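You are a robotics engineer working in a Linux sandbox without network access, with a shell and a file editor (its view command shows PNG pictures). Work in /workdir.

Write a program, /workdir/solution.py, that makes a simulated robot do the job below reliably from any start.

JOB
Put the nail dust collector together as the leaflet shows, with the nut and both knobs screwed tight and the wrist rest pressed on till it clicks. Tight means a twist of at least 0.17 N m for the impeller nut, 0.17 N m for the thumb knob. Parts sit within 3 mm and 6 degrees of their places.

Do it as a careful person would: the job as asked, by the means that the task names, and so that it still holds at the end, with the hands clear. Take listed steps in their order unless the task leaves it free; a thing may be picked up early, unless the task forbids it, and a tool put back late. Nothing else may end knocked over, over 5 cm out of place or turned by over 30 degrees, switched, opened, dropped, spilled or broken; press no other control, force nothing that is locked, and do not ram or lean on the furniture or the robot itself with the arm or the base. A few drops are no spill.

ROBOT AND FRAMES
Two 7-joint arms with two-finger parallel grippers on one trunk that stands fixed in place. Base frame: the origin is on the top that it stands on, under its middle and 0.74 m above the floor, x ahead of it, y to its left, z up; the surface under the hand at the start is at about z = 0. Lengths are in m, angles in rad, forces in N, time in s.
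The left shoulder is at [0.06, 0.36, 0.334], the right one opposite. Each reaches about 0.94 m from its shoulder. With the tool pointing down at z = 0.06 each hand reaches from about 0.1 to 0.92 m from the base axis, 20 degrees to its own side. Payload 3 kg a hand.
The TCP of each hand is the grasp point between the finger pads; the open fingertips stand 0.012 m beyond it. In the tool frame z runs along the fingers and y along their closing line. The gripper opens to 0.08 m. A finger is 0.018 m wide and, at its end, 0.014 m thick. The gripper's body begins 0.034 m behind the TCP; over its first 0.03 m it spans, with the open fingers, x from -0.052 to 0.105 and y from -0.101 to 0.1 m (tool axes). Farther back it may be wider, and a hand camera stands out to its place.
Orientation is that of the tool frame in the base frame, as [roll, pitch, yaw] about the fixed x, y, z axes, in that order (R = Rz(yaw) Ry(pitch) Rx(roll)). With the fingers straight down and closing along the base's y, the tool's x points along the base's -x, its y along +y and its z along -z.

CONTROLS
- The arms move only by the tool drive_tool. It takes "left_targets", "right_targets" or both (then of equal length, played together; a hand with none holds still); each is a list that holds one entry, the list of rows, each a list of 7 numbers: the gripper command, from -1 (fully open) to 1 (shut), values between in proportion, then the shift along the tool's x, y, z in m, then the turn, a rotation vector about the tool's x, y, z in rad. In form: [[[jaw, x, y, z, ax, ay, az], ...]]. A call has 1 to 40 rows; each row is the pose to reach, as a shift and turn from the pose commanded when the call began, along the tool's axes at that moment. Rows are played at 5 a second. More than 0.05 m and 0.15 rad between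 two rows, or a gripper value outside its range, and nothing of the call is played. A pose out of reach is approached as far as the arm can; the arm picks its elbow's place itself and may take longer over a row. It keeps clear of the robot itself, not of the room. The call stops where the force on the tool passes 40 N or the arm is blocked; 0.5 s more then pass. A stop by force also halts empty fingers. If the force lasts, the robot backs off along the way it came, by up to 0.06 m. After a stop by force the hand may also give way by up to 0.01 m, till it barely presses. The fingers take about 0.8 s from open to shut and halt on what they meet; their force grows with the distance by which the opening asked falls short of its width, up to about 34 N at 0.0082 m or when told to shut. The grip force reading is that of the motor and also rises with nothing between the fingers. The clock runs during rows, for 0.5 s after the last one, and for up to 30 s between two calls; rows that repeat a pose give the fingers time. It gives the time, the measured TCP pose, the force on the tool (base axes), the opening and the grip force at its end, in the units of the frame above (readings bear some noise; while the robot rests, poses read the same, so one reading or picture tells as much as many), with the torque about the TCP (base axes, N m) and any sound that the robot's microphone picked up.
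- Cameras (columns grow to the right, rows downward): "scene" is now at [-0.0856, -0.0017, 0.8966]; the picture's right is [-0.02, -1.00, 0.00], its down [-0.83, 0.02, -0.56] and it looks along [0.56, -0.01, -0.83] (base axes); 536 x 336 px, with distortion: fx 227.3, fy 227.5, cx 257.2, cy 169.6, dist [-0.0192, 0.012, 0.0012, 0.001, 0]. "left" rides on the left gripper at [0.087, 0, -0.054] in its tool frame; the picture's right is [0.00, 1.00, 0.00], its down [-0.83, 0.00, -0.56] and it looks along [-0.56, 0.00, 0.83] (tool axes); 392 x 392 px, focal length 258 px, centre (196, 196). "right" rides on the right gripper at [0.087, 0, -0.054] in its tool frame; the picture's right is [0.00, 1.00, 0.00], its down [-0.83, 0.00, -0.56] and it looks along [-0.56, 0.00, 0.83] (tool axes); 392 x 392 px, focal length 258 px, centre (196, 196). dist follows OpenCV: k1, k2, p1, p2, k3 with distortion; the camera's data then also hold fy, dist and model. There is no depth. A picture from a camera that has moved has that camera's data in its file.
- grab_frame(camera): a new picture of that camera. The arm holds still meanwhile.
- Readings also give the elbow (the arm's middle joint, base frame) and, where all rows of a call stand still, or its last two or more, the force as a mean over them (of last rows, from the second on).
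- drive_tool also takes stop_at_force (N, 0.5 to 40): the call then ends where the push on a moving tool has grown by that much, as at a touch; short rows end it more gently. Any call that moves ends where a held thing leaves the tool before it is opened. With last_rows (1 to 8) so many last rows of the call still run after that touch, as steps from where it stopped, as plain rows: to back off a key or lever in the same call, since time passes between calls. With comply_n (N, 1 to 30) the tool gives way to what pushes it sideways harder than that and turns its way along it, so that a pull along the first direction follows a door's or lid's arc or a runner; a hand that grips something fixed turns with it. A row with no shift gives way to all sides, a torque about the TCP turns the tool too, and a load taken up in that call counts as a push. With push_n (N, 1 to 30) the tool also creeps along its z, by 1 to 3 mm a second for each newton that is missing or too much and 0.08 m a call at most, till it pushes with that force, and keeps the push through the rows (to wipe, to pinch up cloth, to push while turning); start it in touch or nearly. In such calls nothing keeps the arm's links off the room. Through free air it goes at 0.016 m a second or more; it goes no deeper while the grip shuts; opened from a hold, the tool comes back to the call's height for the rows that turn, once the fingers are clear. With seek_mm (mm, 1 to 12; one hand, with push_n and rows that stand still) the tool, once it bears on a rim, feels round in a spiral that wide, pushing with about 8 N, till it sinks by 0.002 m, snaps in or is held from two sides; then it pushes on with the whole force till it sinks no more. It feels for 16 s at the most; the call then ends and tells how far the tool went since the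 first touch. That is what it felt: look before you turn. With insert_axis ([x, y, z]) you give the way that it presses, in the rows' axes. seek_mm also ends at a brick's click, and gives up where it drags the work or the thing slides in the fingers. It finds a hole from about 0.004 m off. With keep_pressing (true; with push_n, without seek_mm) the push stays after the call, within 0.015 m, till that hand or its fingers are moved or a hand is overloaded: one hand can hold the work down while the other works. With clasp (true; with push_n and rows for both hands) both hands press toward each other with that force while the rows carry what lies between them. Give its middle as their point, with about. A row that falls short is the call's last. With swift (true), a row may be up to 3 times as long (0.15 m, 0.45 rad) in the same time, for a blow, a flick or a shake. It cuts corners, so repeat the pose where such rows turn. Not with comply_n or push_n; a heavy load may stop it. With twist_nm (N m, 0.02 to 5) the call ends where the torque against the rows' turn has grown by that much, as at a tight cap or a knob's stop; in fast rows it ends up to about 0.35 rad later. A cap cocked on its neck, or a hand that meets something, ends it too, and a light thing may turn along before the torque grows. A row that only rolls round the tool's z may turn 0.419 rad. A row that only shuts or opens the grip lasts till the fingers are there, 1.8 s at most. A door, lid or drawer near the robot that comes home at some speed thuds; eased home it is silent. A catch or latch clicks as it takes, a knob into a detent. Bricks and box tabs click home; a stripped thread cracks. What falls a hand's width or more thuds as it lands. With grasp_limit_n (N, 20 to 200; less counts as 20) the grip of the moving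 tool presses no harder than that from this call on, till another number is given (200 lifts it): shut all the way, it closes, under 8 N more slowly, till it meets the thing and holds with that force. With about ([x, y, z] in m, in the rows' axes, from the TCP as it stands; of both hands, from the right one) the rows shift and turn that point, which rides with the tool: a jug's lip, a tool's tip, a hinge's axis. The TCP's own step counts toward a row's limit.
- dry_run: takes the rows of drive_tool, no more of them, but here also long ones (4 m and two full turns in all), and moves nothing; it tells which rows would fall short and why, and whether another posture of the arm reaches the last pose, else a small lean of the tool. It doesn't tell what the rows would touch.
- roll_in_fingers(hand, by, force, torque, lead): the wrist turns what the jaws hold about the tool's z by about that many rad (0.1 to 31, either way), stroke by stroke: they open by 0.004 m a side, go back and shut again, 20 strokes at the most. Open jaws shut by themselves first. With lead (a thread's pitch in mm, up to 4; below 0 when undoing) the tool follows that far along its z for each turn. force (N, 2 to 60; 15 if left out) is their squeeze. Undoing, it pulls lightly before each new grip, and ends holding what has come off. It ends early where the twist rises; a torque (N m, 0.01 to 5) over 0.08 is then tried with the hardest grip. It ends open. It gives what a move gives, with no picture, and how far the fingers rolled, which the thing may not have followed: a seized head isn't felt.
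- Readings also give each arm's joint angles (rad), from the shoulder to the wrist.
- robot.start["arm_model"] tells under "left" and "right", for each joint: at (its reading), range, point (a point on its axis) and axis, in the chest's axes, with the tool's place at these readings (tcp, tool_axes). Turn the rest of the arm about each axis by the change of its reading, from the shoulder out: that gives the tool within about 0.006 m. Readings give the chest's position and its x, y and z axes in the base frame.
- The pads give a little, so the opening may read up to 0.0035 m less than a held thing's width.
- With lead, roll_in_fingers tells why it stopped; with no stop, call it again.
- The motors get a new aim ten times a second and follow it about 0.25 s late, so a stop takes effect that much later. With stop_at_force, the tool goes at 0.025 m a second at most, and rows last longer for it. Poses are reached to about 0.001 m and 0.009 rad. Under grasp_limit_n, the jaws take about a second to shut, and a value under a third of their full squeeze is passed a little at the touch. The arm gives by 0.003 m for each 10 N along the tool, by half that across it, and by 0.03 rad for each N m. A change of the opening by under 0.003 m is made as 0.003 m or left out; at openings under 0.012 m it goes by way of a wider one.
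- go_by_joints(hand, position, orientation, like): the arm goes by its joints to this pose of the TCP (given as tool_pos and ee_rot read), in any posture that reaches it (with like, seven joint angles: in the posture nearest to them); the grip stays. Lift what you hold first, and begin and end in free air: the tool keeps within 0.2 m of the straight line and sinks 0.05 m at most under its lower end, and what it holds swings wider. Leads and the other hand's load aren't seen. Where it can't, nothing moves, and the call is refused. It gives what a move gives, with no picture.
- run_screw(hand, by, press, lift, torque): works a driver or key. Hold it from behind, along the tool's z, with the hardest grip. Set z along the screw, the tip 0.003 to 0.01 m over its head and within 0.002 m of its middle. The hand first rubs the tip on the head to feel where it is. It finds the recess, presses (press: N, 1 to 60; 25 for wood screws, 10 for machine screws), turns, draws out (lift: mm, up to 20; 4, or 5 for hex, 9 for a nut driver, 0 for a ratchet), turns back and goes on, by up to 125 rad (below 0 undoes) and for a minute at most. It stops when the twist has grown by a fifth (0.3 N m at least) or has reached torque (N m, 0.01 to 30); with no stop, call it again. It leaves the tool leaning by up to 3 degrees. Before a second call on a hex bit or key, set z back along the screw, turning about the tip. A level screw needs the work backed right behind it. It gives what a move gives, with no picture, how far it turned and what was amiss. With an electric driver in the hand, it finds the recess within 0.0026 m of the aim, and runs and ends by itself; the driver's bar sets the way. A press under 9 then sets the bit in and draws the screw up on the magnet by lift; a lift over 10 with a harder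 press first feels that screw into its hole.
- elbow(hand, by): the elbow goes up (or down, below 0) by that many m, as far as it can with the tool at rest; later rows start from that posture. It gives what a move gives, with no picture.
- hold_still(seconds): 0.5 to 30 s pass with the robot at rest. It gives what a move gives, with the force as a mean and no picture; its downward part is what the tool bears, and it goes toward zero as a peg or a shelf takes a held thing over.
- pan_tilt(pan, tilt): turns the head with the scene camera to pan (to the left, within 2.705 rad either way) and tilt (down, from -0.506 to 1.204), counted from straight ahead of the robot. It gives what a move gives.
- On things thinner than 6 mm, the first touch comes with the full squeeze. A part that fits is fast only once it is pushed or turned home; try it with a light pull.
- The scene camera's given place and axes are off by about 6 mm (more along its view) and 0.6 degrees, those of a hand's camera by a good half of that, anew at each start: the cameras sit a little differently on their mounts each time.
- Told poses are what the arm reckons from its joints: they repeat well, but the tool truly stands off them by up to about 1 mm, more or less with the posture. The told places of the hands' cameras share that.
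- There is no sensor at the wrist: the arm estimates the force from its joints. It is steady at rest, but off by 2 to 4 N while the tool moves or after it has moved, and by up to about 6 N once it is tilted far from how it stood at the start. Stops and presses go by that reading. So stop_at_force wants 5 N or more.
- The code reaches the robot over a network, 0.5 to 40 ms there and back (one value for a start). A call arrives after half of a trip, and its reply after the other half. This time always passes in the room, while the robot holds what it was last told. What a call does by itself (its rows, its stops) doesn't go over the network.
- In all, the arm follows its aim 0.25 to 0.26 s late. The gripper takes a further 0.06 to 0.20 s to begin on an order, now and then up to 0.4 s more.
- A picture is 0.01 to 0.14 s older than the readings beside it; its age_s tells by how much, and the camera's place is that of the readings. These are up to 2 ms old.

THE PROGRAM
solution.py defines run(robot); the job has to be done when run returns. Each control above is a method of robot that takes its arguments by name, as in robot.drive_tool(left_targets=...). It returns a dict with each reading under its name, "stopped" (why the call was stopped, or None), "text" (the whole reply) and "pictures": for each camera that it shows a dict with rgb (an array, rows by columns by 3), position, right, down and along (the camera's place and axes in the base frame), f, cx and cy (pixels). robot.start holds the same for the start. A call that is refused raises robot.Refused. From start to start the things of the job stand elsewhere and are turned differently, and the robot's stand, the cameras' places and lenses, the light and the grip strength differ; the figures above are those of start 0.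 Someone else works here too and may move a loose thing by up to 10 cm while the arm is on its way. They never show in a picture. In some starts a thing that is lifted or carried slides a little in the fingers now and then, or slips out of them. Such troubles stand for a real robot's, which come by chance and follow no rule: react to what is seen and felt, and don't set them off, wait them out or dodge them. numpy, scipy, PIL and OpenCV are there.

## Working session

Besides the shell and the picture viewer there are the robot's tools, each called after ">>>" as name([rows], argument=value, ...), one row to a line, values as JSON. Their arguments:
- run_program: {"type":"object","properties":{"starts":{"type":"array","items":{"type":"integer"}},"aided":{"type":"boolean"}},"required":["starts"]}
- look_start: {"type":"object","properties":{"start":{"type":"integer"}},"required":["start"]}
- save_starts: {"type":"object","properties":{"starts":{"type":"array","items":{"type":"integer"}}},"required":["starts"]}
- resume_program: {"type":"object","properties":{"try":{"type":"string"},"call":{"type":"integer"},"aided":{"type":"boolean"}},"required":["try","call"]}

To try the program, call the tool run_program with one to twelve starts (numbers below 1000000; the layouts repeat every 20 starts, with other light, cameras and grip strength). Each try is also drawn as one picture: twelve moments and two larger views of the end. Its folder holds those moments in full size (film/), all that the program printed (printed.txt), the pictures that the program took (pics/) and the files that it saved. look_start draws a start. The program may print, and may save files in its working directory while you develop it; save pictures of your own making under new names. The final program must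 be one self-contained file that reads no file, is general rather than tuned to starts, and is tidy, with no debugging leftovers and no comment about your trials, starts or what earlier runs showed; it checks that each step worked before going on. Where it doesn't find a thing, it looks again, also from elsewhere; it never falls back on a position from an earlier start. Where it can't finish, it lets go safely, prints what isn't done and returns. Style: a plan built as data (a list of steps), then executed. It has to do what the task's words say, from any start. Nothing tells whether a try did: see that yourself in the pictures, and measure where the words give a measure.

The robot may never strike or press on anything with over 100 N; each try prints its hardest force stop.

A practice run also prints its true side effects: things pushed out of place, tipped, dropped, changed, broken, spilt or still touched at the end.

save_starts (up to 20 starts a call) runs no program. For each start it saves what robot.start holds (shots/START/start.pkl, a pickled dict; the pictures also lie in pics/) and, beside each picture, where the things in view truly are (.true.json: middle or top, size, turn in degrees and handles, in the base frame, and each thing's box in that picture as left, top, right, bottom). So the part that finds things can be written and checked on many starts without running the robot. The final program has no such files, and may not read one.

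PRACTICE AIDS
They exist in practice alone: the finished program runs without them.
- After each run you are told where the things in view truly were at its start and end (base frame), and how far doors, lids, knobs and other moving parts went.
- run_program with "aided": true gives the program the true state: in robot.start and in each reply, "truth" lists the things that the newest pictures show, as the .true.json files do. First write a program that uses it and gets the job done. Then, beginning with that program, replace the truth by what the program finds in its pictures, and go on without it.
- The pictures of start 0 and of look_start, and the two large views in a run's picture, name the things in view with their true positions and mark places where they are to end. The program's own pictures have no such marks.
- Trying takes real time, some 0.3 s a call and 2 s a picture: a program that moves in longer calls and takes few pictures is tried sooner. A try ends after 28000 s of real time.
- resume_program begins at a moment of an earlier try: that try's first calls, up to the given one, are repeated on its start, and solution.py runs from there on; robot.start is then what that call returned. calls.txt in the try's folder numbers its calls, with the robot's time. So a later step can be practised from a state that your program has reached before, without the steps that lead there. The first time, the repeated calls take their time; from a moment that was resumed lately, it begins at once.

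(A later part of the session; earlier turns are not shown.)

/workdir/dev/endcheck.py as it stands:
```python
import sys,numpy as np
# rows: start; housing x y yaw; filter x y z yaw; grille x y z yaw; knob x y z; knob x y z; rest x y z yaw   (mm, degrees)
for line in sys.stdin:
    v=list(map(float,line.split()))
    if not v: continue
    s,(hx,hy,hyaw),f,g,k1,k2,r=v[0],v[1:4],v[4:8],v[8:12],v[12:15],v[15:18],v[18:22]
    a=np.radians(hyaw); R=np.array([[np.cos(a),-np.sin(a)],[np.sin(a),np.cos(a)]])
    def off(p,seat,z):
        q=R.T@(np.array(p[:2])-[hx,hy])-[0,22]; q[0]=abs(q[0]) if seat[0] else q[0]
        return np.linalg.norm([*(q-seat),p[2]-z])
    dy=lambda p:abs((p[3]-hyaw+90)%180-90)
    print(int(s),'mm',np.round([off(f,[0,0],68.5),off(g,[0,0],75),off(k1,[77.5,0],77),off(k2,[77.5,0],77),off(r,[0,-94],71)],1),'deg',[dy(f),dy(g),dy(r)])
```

View /workdir/runs/038_start208/film.png

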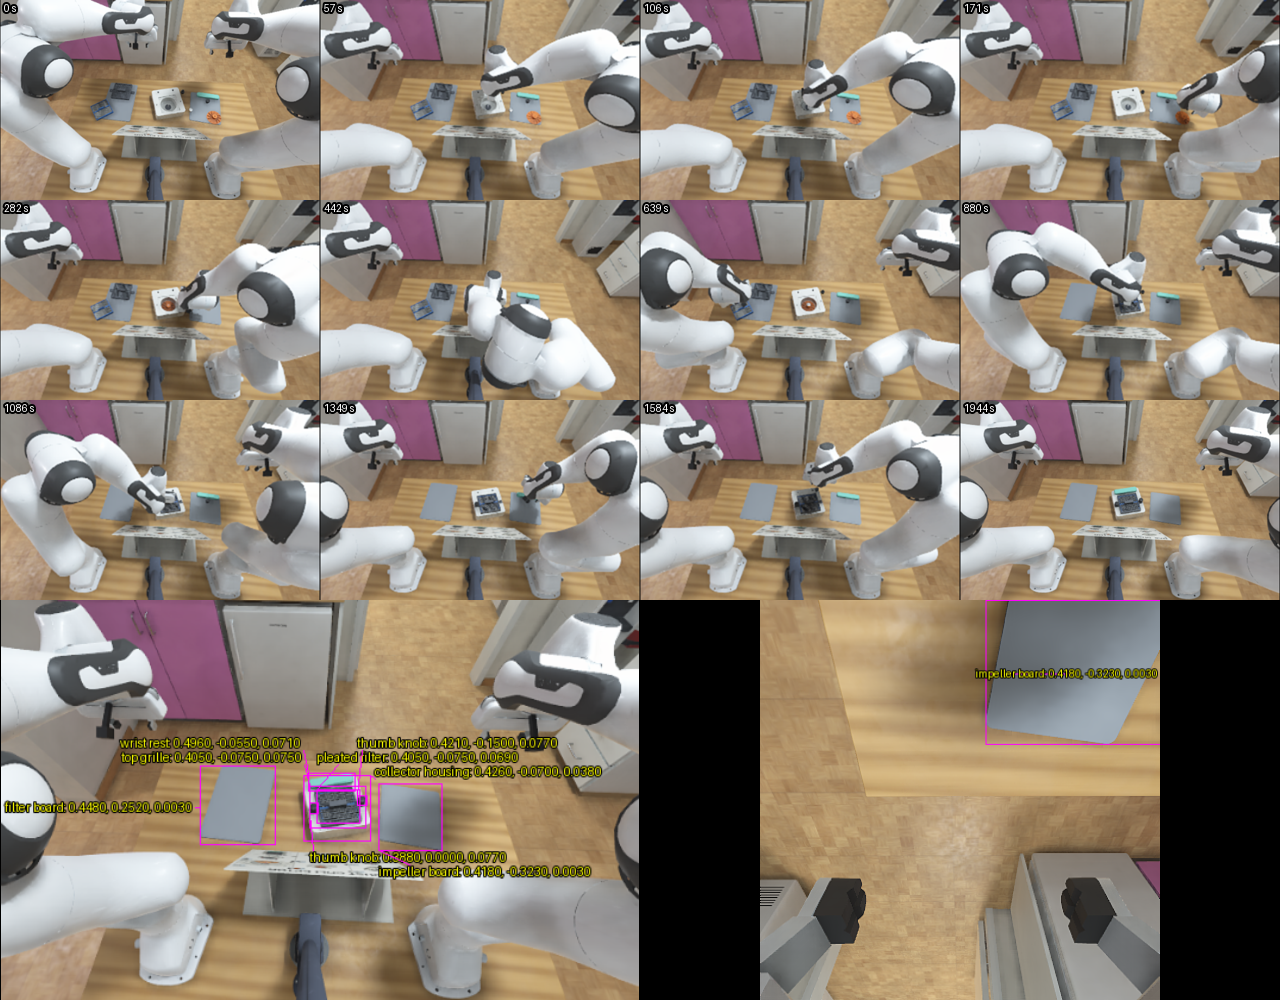

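>>> run_program(starts=[210,211,212,213,214,215,216,217,218,219])

```text
start 210: the program ran to its end; ended at 1745 s after 882 calls; force stops 0; side effects: none; picture: runs/039_start210/film.png
truly, at the start (base frame, m): collector housing middle [0.453, 0.034, 0.038], turned 78.0 degrees; fan impeller middle [0.321, -0.321, 0.016], turned -60.0 degrees; pleated filter middle [0.356, 0.405, 0.021], turned -81.0 degrees; top grille middle [0.521, 0.43, 0.021], turned -91.0 degrees; impeller nut middle [0.529, -0.179, 0.014], turned 171.0 degrees; thumb knob middle [0.425, -0.115, 0.014], turned 118.0 degrees; thumb knob middle [0.33, -0.134, 0.014], turned -122.0 degrees; wrist rest middle [0.501, -0.333, 0.017], turned 113.0 degrees; filter board middle [0.451, 0.355, 0.003], turned 91.0 degrees; impeller board middle [0.442, -0.238, 0.003], turned 82.0 degrees
truly, at the end (base frame, m): collector housing middle [0.451, 0.032, 0.038], turned 79.0 degrees; pleated filter middle [0.43, 0.037, 0.069], turned 79.0 degrees; top grille middle [0.43, 0.036, 0.075], turned 79.0 degrees; thumb knob middle [0.415, -0.039, 0.077], turned -173.0 degrees; thumb knob middle [0.444, 0.112, 0.077], turned 113.0 degrees; wrist rest middle [0.522, 0.018, 0.071], turned -101.0 degrees; filter board middle [0.451, 0.355, 0.003], turned 91.0 degrees; impeller board middle [0.442, -0.238, 0.003], turned 82.0 degrees
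The dust collector is put together.

start 211: the program ran to its end; ended at 1483 s after 701 calls; force stops 0; side effects: none; picture: runs/039_start211/film.png
truly, at the start (base frame, m): collector housing middle [0.46, 0.01, 0.038], turned 90.0 degrees; fan impeller middle [0.459, -0.387, 0.016], turned 125.0 degrees; pleated filter middle [0.416, 0.301, 0.021], turned 95.0 degrees; top grille middle [0.581, 0.377, 0.02], turned 9.0 degrees; impeller nut middle [0.508, -0.262, 0.014], turned -57.0 degrees; thumb knob middle [0.498, -0.209, 0.02], turned -31.0 degrees; thumb knob middle [0.589, -0.243, 0.02], turned 119.0 degrees; wrist rest middle [0.398, -0.216, 0.016], turned 119.0 degrees; impeller board middle [0.533, -0.289, 0.003], turned 101.0 degrees; filter board middle [0.494, 0.307, 0.003], turned 95.0 degrees
truly, at the end (base frame, m): collector housing middle [0.459, 0.008, 0.038], turned 90.0 degrees; pleated filter middle [0.437, 0.008, 0.069], turned 91.0 degrees; top grille middle [0.437, 0.008, 0.075], turned -89.0 degrees; thumb knob middle [0.437, -0.069, 0.077], turned 29.0 degrees; thumb knob middle [0.436, 0.085, 0.077], turned -144.0 degrees; wrist rest middle [0.531, 0.009, 0.071], turned -90.0 degrees; filter board middle [0.494, 0.307, 0.003], turned 95.0 degrees; impeller board middle [0.533, -0.289, 0.003], turned 101.0 degrees
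The dust collector is put together.

start 212: the program ran to its end; ended at 1553 s after 751 calls; force stops 0; side effects: none; picture: runs/039_start212/film.png
truly, at the start (base frame, m): collector housing middle [0.455, 0.005, 0.038], turned 88.0 degrees; fan impeller middle [0.378, -0.171, 0.016], turned 77.0 degrees; pleated filter middle [0.425, 0.308, 0.021], turned 92.0 degrees; top grille middle [0.576, 0.312, 0.021], turned 92.0 degrees; impeller nut middle [0.458, -0.175, 0.014], turned -36.0 degrees; thumb knob middle [0.495, -0.229, 0.02], turned -97.0 degrees; thumb knob middle [0.567, -0.102, 0.012], turned -43.0 degrees; wrist rest middle [0.556, -0.297, 0.017], turned -77.0 degrees; filter board middle [0.503, 0.31, 0.003], turned 92.0 degrees; impeller board middle [0.467, -0.24, 0.003], turned 78.0 degrees; dust collector leaflet middle [0.209, 0.037, 0.133], turned 90.0 degrees
truly, at the end (base frame, m): collector housing middle [0.46, 0.003, 0.038], turned 88.0 degrees; pleated filter middle [0.438, 0.003, 0.069], turned 88.0 degrees; top grille middle [0.438, 0.003, 0.075], turned 88.0 degrees; thumb knob middle [0.436, -0.073, 0.077], turned -13.0 degrees; thumb knob middle [0.441, 0.081, 0.077], turned -91.0 degrees; wrist rest middle [0.532, 0.001, 0.071], turned 88.0 degrees; filter board middle [0.503, 0.31, 0.003], turned 92.0 degrees; impeller board middle [0.467, -0.24, 0.003], turned 78.0 degrees
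The dust collector is put together.

start 213: the program ran to its end; ended at 1454 s after 697 calls; force stops 0; side effects: none; picture: runs/039_start213/film.png
truly, at the start (base frame, m): collector housing middle [0.495, -0.155, 0.038], turned 98.0 degrees; fan impeller middle [0.429, -0.498, 0.015], turned 5.0 degrees; pleated filter middle [0.451, 0.259, 0.021], turned 76.0 degrees; top grille middle [0.604, 0.154, 0.021], turned 82.0 degrees; impeller nut middle [0.488, -0.353, 0.014], turned 105.0 degrees; thumb knob middle [0.556, -0.539, 0.014], turned 147.0 degrees; thumb knob middle [0.652, -0.302, 0.014], turned 151.0 degrees; wrist rest middle [0.606, -0.399, 0.017], turned 49.0 degrees; impeller board middle [0.528, -0.401, 0.003], turned 84.0 degrees; filter board middle [0.531, 0.163, 0.003], turned 82.0 degrees; dust collector leaflet middle [0.249, -0.167, 0.133], turned 86.0 degrees
truly, at the end (base frame, m): collector housing middle [0.494, -0.156, 0.038], turned 98.0 degrees; pleated filter middle [0.472, -0.159, 0.069], turned -82.0 degrees; top grille middle [0.472, -0.158, 0.075], turned 98.0 degrees; thumb knob middle [0.462, -0.082, 0.077], turned 89.0 degrees; thumb knob middle [0.482, -0.235, 0.077], turned -73.0 degrees; wrist rest middle [0.565, -0.146, 0.071], turned 98.0 degrees; impeller board middle [0.528, -0.401, 0.003], turned 84.0 degrees; dust collector leaflet middle [0.249, -0.167, 0.133], turned 86.0 degrees
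The dust collector is put together.

start 214: the program ran to its end; ended at 1740 s after 923 calls; force stops 0; side effects: none; picture: runs/039_start214/film.png
truly, at the start (base frame, m): collector housing middle [0.538, -0.067, 0.038], turned 84.0 degrees; fan impeller middle [0.526, -0.44, 0.016], turned -152.0 degrees; pleated filter middle [0.462, 0.287, 0.021], turned 85.0 degrees; top grille middle [0.612, 0.273, 0.021], turned 85.0 degrees; impeller nut middle [0.476, -0.283, 0.014], turned -134.0 degrees; thumb knob middle [0.567, -0.202, 0.014], turned 160.0 degrees; thumb knob middle [0.471, -0.211, 0.014], turned 169.0 degrees; wrist rest middle [0.617, -0.349, 0.017], turned 92.0 degrees; impeller board middle [0.529, -0.337, 0.003], turned 92.0 degrees; filter board middle [0.539, 0.28, 0.003], turned 85.0 degrees; dust collector leaflet middle [0.242, 0.051, 0.133], turned 99.0 degrees
truly, at the end (base frame, m): collector housing middle [0.538, -0.069, 0.038], turned 84.0 degrees; pleated filter middle [0.517, -0.066, 0.069], turned 84.0 degrees; top grille middle [0.515, -0.066, 0.075], turned 84.0 degrees; thumb knob middle [0.523, 0.01, 0.077], turned 127.0 degrees; thumb knob middle [0.508, -0.143, 0.077], turned 121.0 degrees; wrist rest middle [0.609, -0.076, 0.071], turned -96.0 degrees; impeller board middle [0.529, -0.337, 0.003], turned 92.0 degrees; filter board middle [0.539, 0.28, 0.003], turned 85.0 degrees
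wrist rest clicked on: the wrist rest slipped out of the fingers
wrist rest clicked on: the wrist rest slipped out of the fingers
The dust collector is put together.

start 215: the program ran to its end; ended at 1460 s after 707 calls; force stops 0; side effects: none; picture: runs/039_start215/film.png
truly, at the start (base frame, m): collector housing middle [0.528, -0.164, 0.038], turned 82.0 degrees; fan impeller middle [0.431, -0.494, 0.016], turned 11.0 degrees; pleated filter middle [0.494, 0.169, 0.021], turned 92.0 degrees; top grille middle [0.645, 0.173, 0.021], turned 92.0 degrees; impeller nut middle [0.647, -0.511, 0.008], turned -177.0 degrees; thumb knob middle [0.538, -0.412, 0.02], turned -110.0 degrees; thumb knob middle [0.599, -0.524, 0.02], turned 2.0 degrees; wrist rest middle [0.615, -0.374, 0.016], turned 112.0 degrees; filter board middle [0.572, 0.171, 0.003], turned 92.0 degrees; impeller board middle [0.504, -0.434, 0.003], turned 95.0 degrees; dust collector leaflet middle [0.263, -0.102, 0.133], turned 92.0 degrees
truly, at the end (base frame, m): collector housing middle [0.527, -0.165, 0.038], turned 81.0 degrees; pleated filter middle [0.506, -0.162, 0.069], turned 82.0 degrees; top grille middle [0.506, -0.162, 0.075], turned 82.0 degrees; thumb knob middle [0.494, -0.238, 0.077], turned -29.0 degrees; thumb knob middle [0.516, -0.086, 0.077], turned 118.0 degrees; wrist rest middle [0.598, -0.176, 0.071], turned 81.0 degrees; impeller board middle [0.504, -0.434, 0.003], turned 95.0 degrees
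The dust collector is put together.

start 216: the program ran to its end; ended at 1710 s after 888 calls; force stops 0; side effects: none; picture: runs/039_start216/film.png
truly, at the start (base frame, m): collector housing middle [0.549, 0.041, 0.038], turned 97.0 degrees; fan impeller middle [0.498, -0.338, 0.015], turned -108.0 degrees; pleated filter middle [0.463, 0.346, 0.021], turned 90.0 degrees; top grille middle [0.657, 0.423, 0.02], turned 27.0 degrees; impeller nut middle [0.472, -0.142, 0.014], turned -170.0 degrees; thumb knob middle [0.643, -0.102, 0.014], turned 168.0 degrees; thumb knob middle [0.585, -0.298, 0.02], turned -158.0 degrees; wrist rest middle [0.61, -0.224, 0.017], turned -8.0 degrees; filter board middle [0.541, 0.346, 0.003], turned 90.0 degrees; impeller board middle [0.548, -0.228, 0.003], turned 89.0 degrees; dust collector leaflet middle [0.233, -0.005, 0.133], turned 79.0 degrees
truly, at the end (base frame, m): collector housing middle [0.548, 0.039, 0.038], turned 97.0 degrees; pleated filter middle [0.527, 0.036, 0.069], turned -83.0 degrees; top grille middle [0.527, 0.037, 0.075], turned -83.0 degrees; thumb knob middle [0.516, 0.113, 0.077], turned 103.0 degrees; thumb knob middle [0.536, -0.04, 0.077], turned -78.0 degrees; wrist rest middle [0.62, 0.049, 0.071], turned -83.0 degrees; filter board middle [0.541, 0.346, 0.003], turned 90.0 degrees; impeller board middle [0.548, -0.228, 0.003], turned 89.0 degrees
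wrist rest clicked on: the wrist rest slipped out of the fingers
The dust collector is put together.

start 217: the program ran to its end; ended at 2072 s after 1070 calls; force stops 0; side effects: none; picture: runs/039_start217/film.png
truly, at the start (base frame, m): collector housing middle [0.46, 0.01, 0.038], turned 90.0 degrees; fan impeller middle [0.496, -0.383, 0.016], turned -94.0 degrees; pleated filter middle [0.434, 0.306, 0.021], turned 100.0 degrees; top grille middle [0.583, 0.332, 0.021], turned 100.0 degrees; impeller nut middle [0.597, -0.341, 0.012], turned 136.0 degrees; thumb knob middle [0.448, -0.139, 0.014], turned -164.0 degrees; thumb knob middle [0.514, -0.277, 0.02], turned 91.0 degrees; wrist rest middle [0.58, -0.16, 0.011], turned -36.0 degrees; impeller board middle [0.481, -0.295, 0.003], turned 91.0 degrees; filter board middle [0.511, 0.32, 0.003], turned 100.0 degrees
truly, at the end (base frame, m): collector housing middle [0.457, 0.01, 0.038], turned 90.0 degrees; pleated filter middle [0.436, 0.011, 0.069], turned 90.0 degrees; top grille middle [0.435, 0.011, 0.075], turned 89.0 degrees; thumb knob middle [0.436, 0.087, 0.077], turned -174.0 degrees; thumb knob middle [0.435, -0.067, 0.077], turned -170.0 degrees; wrist rest middle [0.529, 0.01, 0.071], turned -90.0 degrees; filter board middle [0.511, 0.32, 0.003], turned 100.0 degrees; impeller board middle [0.481, -0.295, 0.003], turned 91.0 degrees
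impeller nut tight: the nut slipped out of the fingers
filter in its pocket: the filter is not where it was
filter in its pocket: the filter slipped out of the fingers
first knob tight: the knob slipped out of the fingers
The dust collector is put together.

start 218: the program ran to its end; ended at 1472 s after 753 calls; force stops 0; side effects: none; picture: runs/039_start218/film.png
truly, at the start (base frame, m): collector housing middle [0.48, -0.109, 0.038], turned 85.0 degrees; fan impeller middle [0.474, -0.472, 0.016], turned 61.0 degrees; pleated filter middle [0.458, 0.296, 0.021], turned -163.0 degrees; top grille middle [0.638, 0.221, 0.021], turned 87.0 degrees; impeller nut middle [0.572, -0.361, 0.014], turned -157.0 degrees; thumb knob middle [0.605, -0.285, 0.02], turned -159.0 degrees; thumb knob middle [0.525, -0.251, 0.014], turned -122.0 degrees; wrist rest middle [0.627, -0.485, 0.016], turned 52.0 degrees; filter board middle [0.565, 0.225, 0.003], turned 87.0 degrees; impeller board middle [0.549, -0.387, 0.003], turned 98.0 degrees; dust collector leaflet middle [0.239, -0.072, 0.133], turned 85.0 degrees
truly, at the end (base frame, m): collector housing middle [0.479, -0.108, 0.038], turned 85.0 degrees; pleated filter middle [0.457, -0.106, 0.069], turned 85.0 degrees; top grille middle [0.458, -0.106, 0.075], turned 85.0 degrees; thumb knob middle [0.464, -0.029, 0.077], turned -87.0 degrees; thumb knob middle [0.45, -0.183, 0.077], turned -172.0 degrees; wrist rest middle [0.551, -0.115, 0.071], turned 85.0 degrees; impeller board middle [0.549, -0.387, 0.003], turned 98.0 degrees; filter board middle [0.565, 0.225, 0.003], turned 87.0 degrees
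The dust collector is put together.

start 219: the program ran to its end; ended at 1649 s after 829 calls; force stops 0; side effects: none; picture: runs/039_start219/film.png
truly, at the start (base frame, m): collector housing middle [0.453, -0.017, 0.038], turned 77.0 degrees; fan impeller middle [0.423, -0.347, 0.016], turned -179.0 degrees; pleated filter middle [0.429, 0.391, 0.021], turned 9.0 degrees; top grille middle [0.584, 0.311, 0.021], turned 82.0 degrees; impeller nut middle [0.402, -0.258, 0.012], turned -178.0 degrees; thumb knob middle [0.432, -0.135, 0.014], turned 104.0 degrees; thumb knob middle [0.502, -0.381, 0.02], turned 169.0 degrees; wrist rest middle [0.536, -0.246, 0.017], turned -91.0 degrees; impeller board middle [0.52, -0.283, 0.003], turned 96.0 degrees; filter board middle [0.512, 0.321, 0.003], turned 82.0 degrees
truly, at the end (base frame, m): collector housing middle [0.446, -0.015, 0.038], turned 74.0 degrees; pleated filter middle [0.425, -0.009, 0.069], turned -106.0 degrees; top grille middle [0.425, -0.01, 0.075], turned -106.0 degrees; thumb knob middle [0.446, 0.065, 0.077], turned 9.0 degrees; thumb knob middle [0.403, -0.083, 0.077], turned -110.0 degrees; wrist rest middle [0.515, -0.035, 0.071], turned -106.0 degrees; filter board middle [0.512, 0.321, 0.003], turned 82.0 degrees; impeller board middle [0.52, -0.283, 0.003], turned 96.0 degrees
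impeller nut tight: the nut is not where it was
The dust collector is put together.
```

```bash
cd /workdir && cmp solution.py runs/039_start219/solution.py && cmp solution.py runs/038_start200/solution.py && cat src/[0-9]_*.py | cmp - solution.py && echo "solution.py = the file that was run = plain build"; python3 dev/endcheck.py <<'E'
210 451 32 79 430 37 69 79 430 36 75 79 415 -39 77 444 112 77 522 18 71 -101
211 459 8 90 437 8 69 91 437 8 75 -89 437 -69 77 436 85 77 531 9 71 -90
212 460 3 88 438 3 69 88 438 3 75 88 436 -73 77 441 81 77 532 1 71 88
213 494 -156 98 472 -159 69 -82 472 -158 75 98 462 -82 77 482 -235 77 565 -146 71 98
214 538 -69 84 517 -66 69 84 515 -66 75 84 523 10 77 508 -143 77 609 -76 71 -96
215 527 -165 81 506 -162 69 82 506 -162 75 82 494 -238 77 516 -86 77 598 -176 71 81
216 548 39 97 527 36 69 -83 527 37 75 -83 516 113 77 536 -40 77 620 49 71 -83
217 457 10 90 436 11 69 90 435 11 75 89 436 87 77 435 -67 77 529 10 71 -90
218 479 -108 85 457 -106 69 85 458 -106 75 85 464 -29 77 450 -183 77 551 -115 71 85
219 446 -15 74 425 -9 69 -106 425 -10 75 -106 446 65 77 403 -83 77 515 -35 71 -106
E
for r in runs/038_* runs/039_*; do echo "$(basename $r) slips $(grep -c slipped $r/printed.txt) moved $(grep -c 'not where' $r/printed.txt) strokes $(grep -c roll_in $r/calls.txt)"; done
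```

```text
solution.py = the file that was run = plain build
210 mm [1.1 0.6 1.  0.3 0.4] deg [0.0, 0.0, 0.0]
211 mm [0.5 0.  0.5 1.1 1. ] deg [1.0, 1.0, 0.0]
212 mm [0.9 0.8 1.  0.4 0.5] deg [0.0, 0.0, 0.0]
213 mm [0.5 1.1 0.7 1.3 0.3] deg [0.0, 0.0, 0.0]
214 mm [1.2 1.3 1.3 0.8 0.8] deg [0.0, 0.0, 0.0]
215 mm [1.  0.9 0.9 1.7 0.3] deg [1.0, 1.0, 0.0]
216 mm [1.  1.1 0.8 0.7 1.3] deg [0.0, 0.0, 0.0]
217 mm [1.5 1.  1.1 0.5 0. ] deg [0.0, 1.0, 0.0]
218 mm [0.5 0.9 0.2 0.4 0.8] deg [0.0, 0.0, 0.0]
219 mm [0.5 1.1 0.6 0.7 0.3] deg [0.0, 0.0, 0.0]
038_start200 slips 2 moved 1 strokes 42
038_start201 slips 0 moved 0 strokes 41
038_start202 slips 0 moved 0 strokes 42
038_start203 slips 0 moved 0 strokes 42
038_start204 slips 0 moved 1 strokes 42
038_start205 slips 0 moved 0 strokes 42
038_start206 slips 0 moved 0 strokes 42
038_start207 slips 0 moved 0 strokes 42
038_start208 slips 2 moved 0 strokes 41
038_start209 slips 0 moved 0 strokes 41
039_start210 slips 0 moved 0 strokes 41
039_start211 slips 0 moved 0 strokes 42
039_start212 slips 0 moved 0 strokes 42
039_start213 slips 0 moved 0 strokes 41
039_start214 slips 2 moved 0 strokes 41
039_start215 slips 0 moved 0 strokes 42
039_start216 slips 1 moved 0 strokes 42
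039_start217 slips 3 moved 1 strokes 42
039_start218 slips 0 moved 0 strokes 41
039_start219 slips 0 moved 1 strokes 42
```

View /workdir/runs/039_start217/film.png

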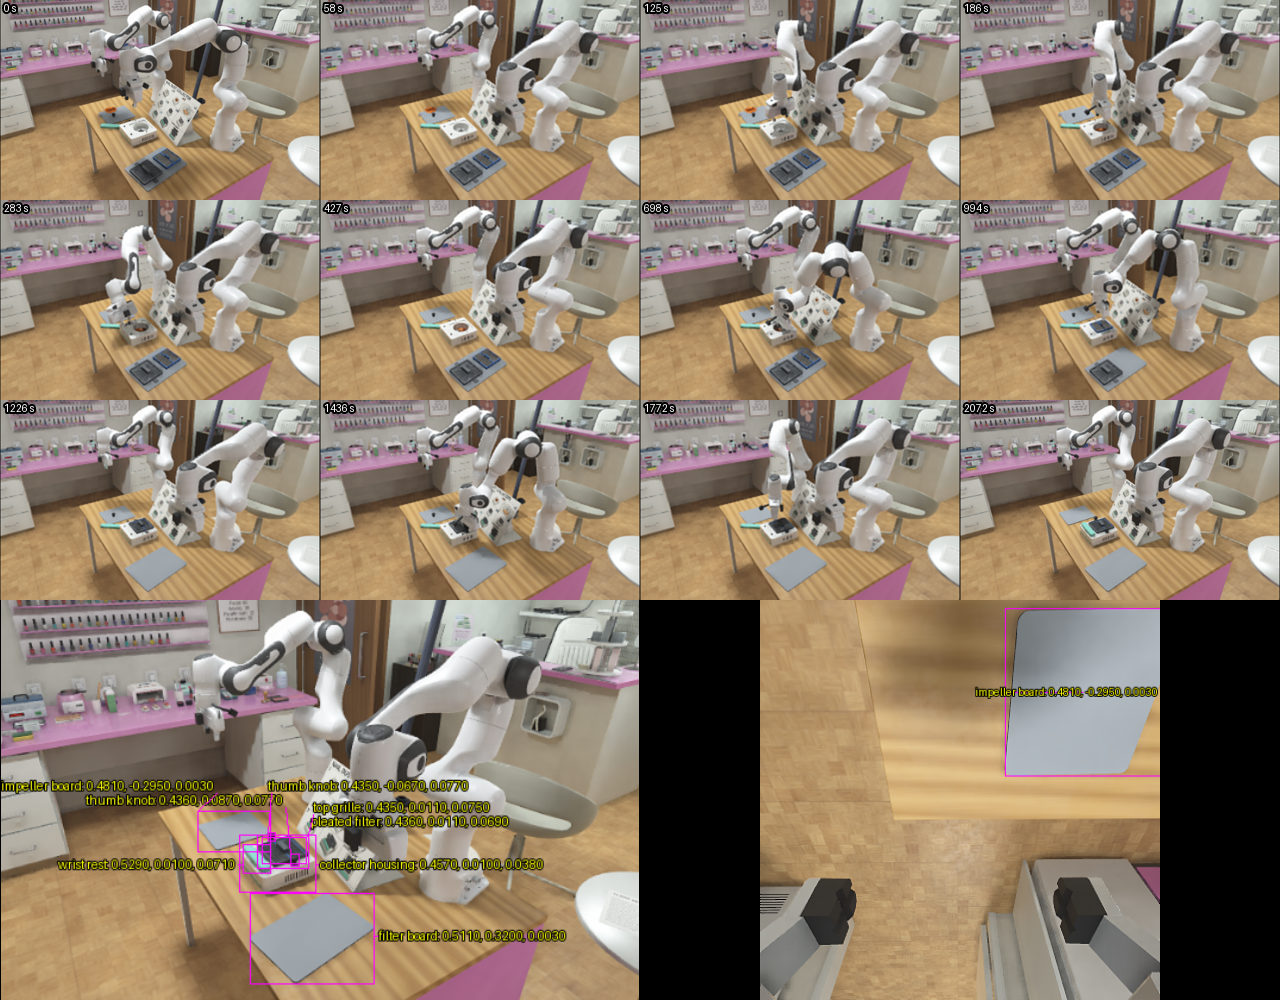

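```bash
cd /workdir && python3 - <<'E'
import cv2,glob,numpy as np
tiles=[]
for r in sorted(glob.glob('runs/038_*')+glob.glob('runs/039_*')):
    calls=[l.split() for l in open(r+'/calls.txt') if l[:1].isdigit()]
    rolls=[int(c[0]) for c in calls if 'roll_in_fingers' in c]
    groups=np.split(rolls,np.nonzero(np.diff(rolls)>15)[0]+1)
    pics=sorted(glob.glob(r+'/pics/*.png'),key=lambda f:int(f.split('/')[-1].split('_')[0]))
    pics=[f for f in pics if not f.split('/')[-1].startswith('000_')]
    before=sum(1 for c in calls if 'grab_frame' in c and int(c[0])<groups[0][-1])
    im=cv2.resize(cv2.imread(pics[before+1])[0:280,56:336],(250,250))
    cv2.putText(im,r[-3:],(4,20),0,0.7,(0,0,255),2); tiles.append(im)
    print(r[-3:],[len(g) for g in groups],end='; ')
cv2.imwrite('sv/nuts.png',np.vstack([np.hstack(tiles[i:i+5]) for i in range(0,20,5)]))
E
```

```text
200 [14, 14, 14]; 201 [14, 14, 13]; 202 [14, 14, 14]; 203 [14, 14, 14]; 204 [14, 14, 14]; 205 [14, 14, 14]; 206 [14, 14, 14]; 207 [14, 14, 14]; 208 [13, 14, 14]; 209 [14, 14, 13]; 210 [13, 14, 14]; 211 [14, 14, 14]; 212 [14, 14, 14]; 213 [14, 14, 13]; 214 [14, 14, 13]; 215 [14, 14, 14]; 216 [14, 14, 14]; 217 [14, 14, 14]; 218 [14, 14, 13]; 219 [14, 14, 14]; 
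```

View /workdir/sv/nuts.png

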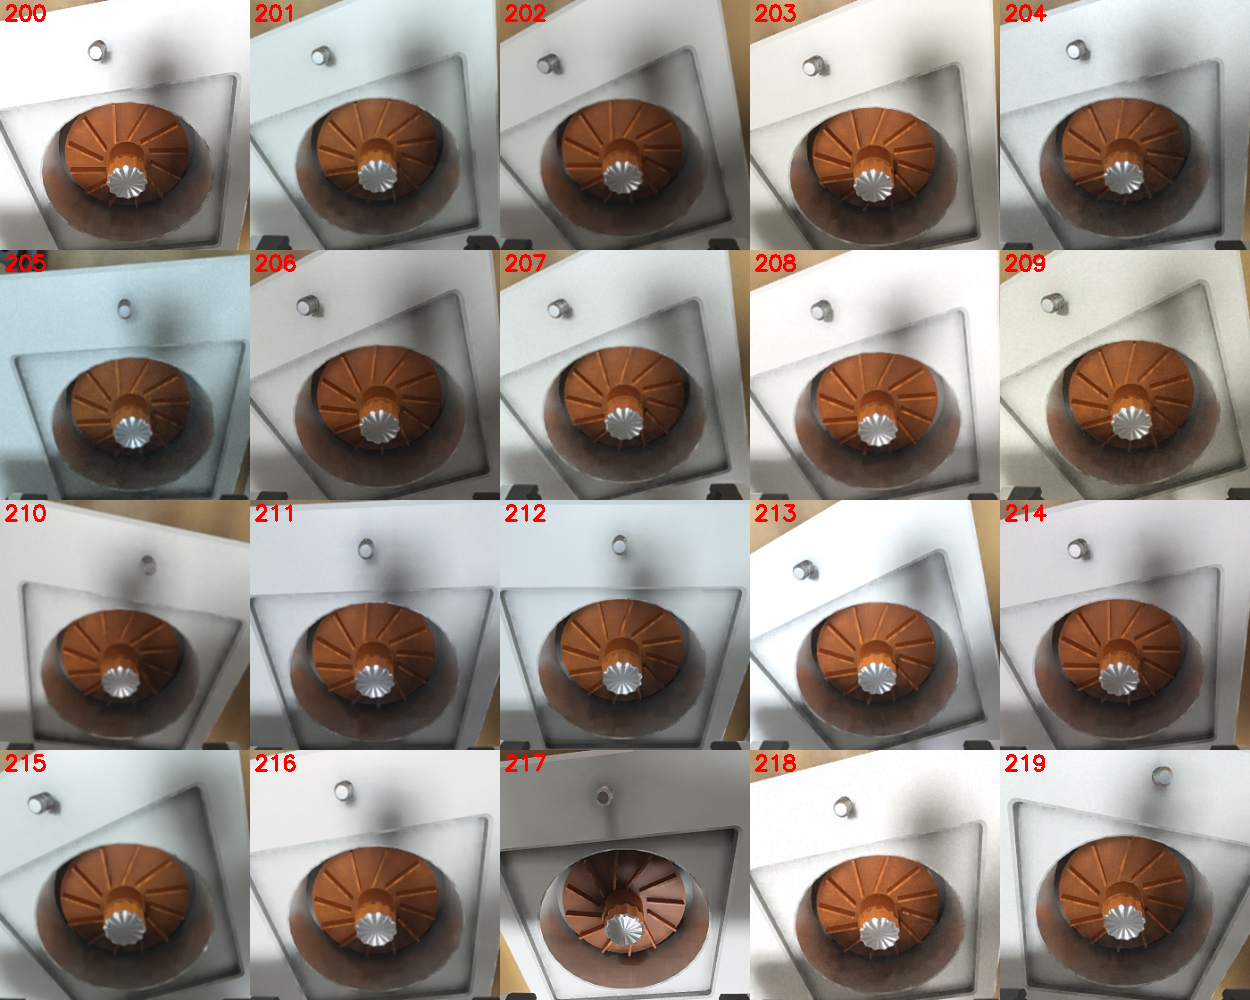

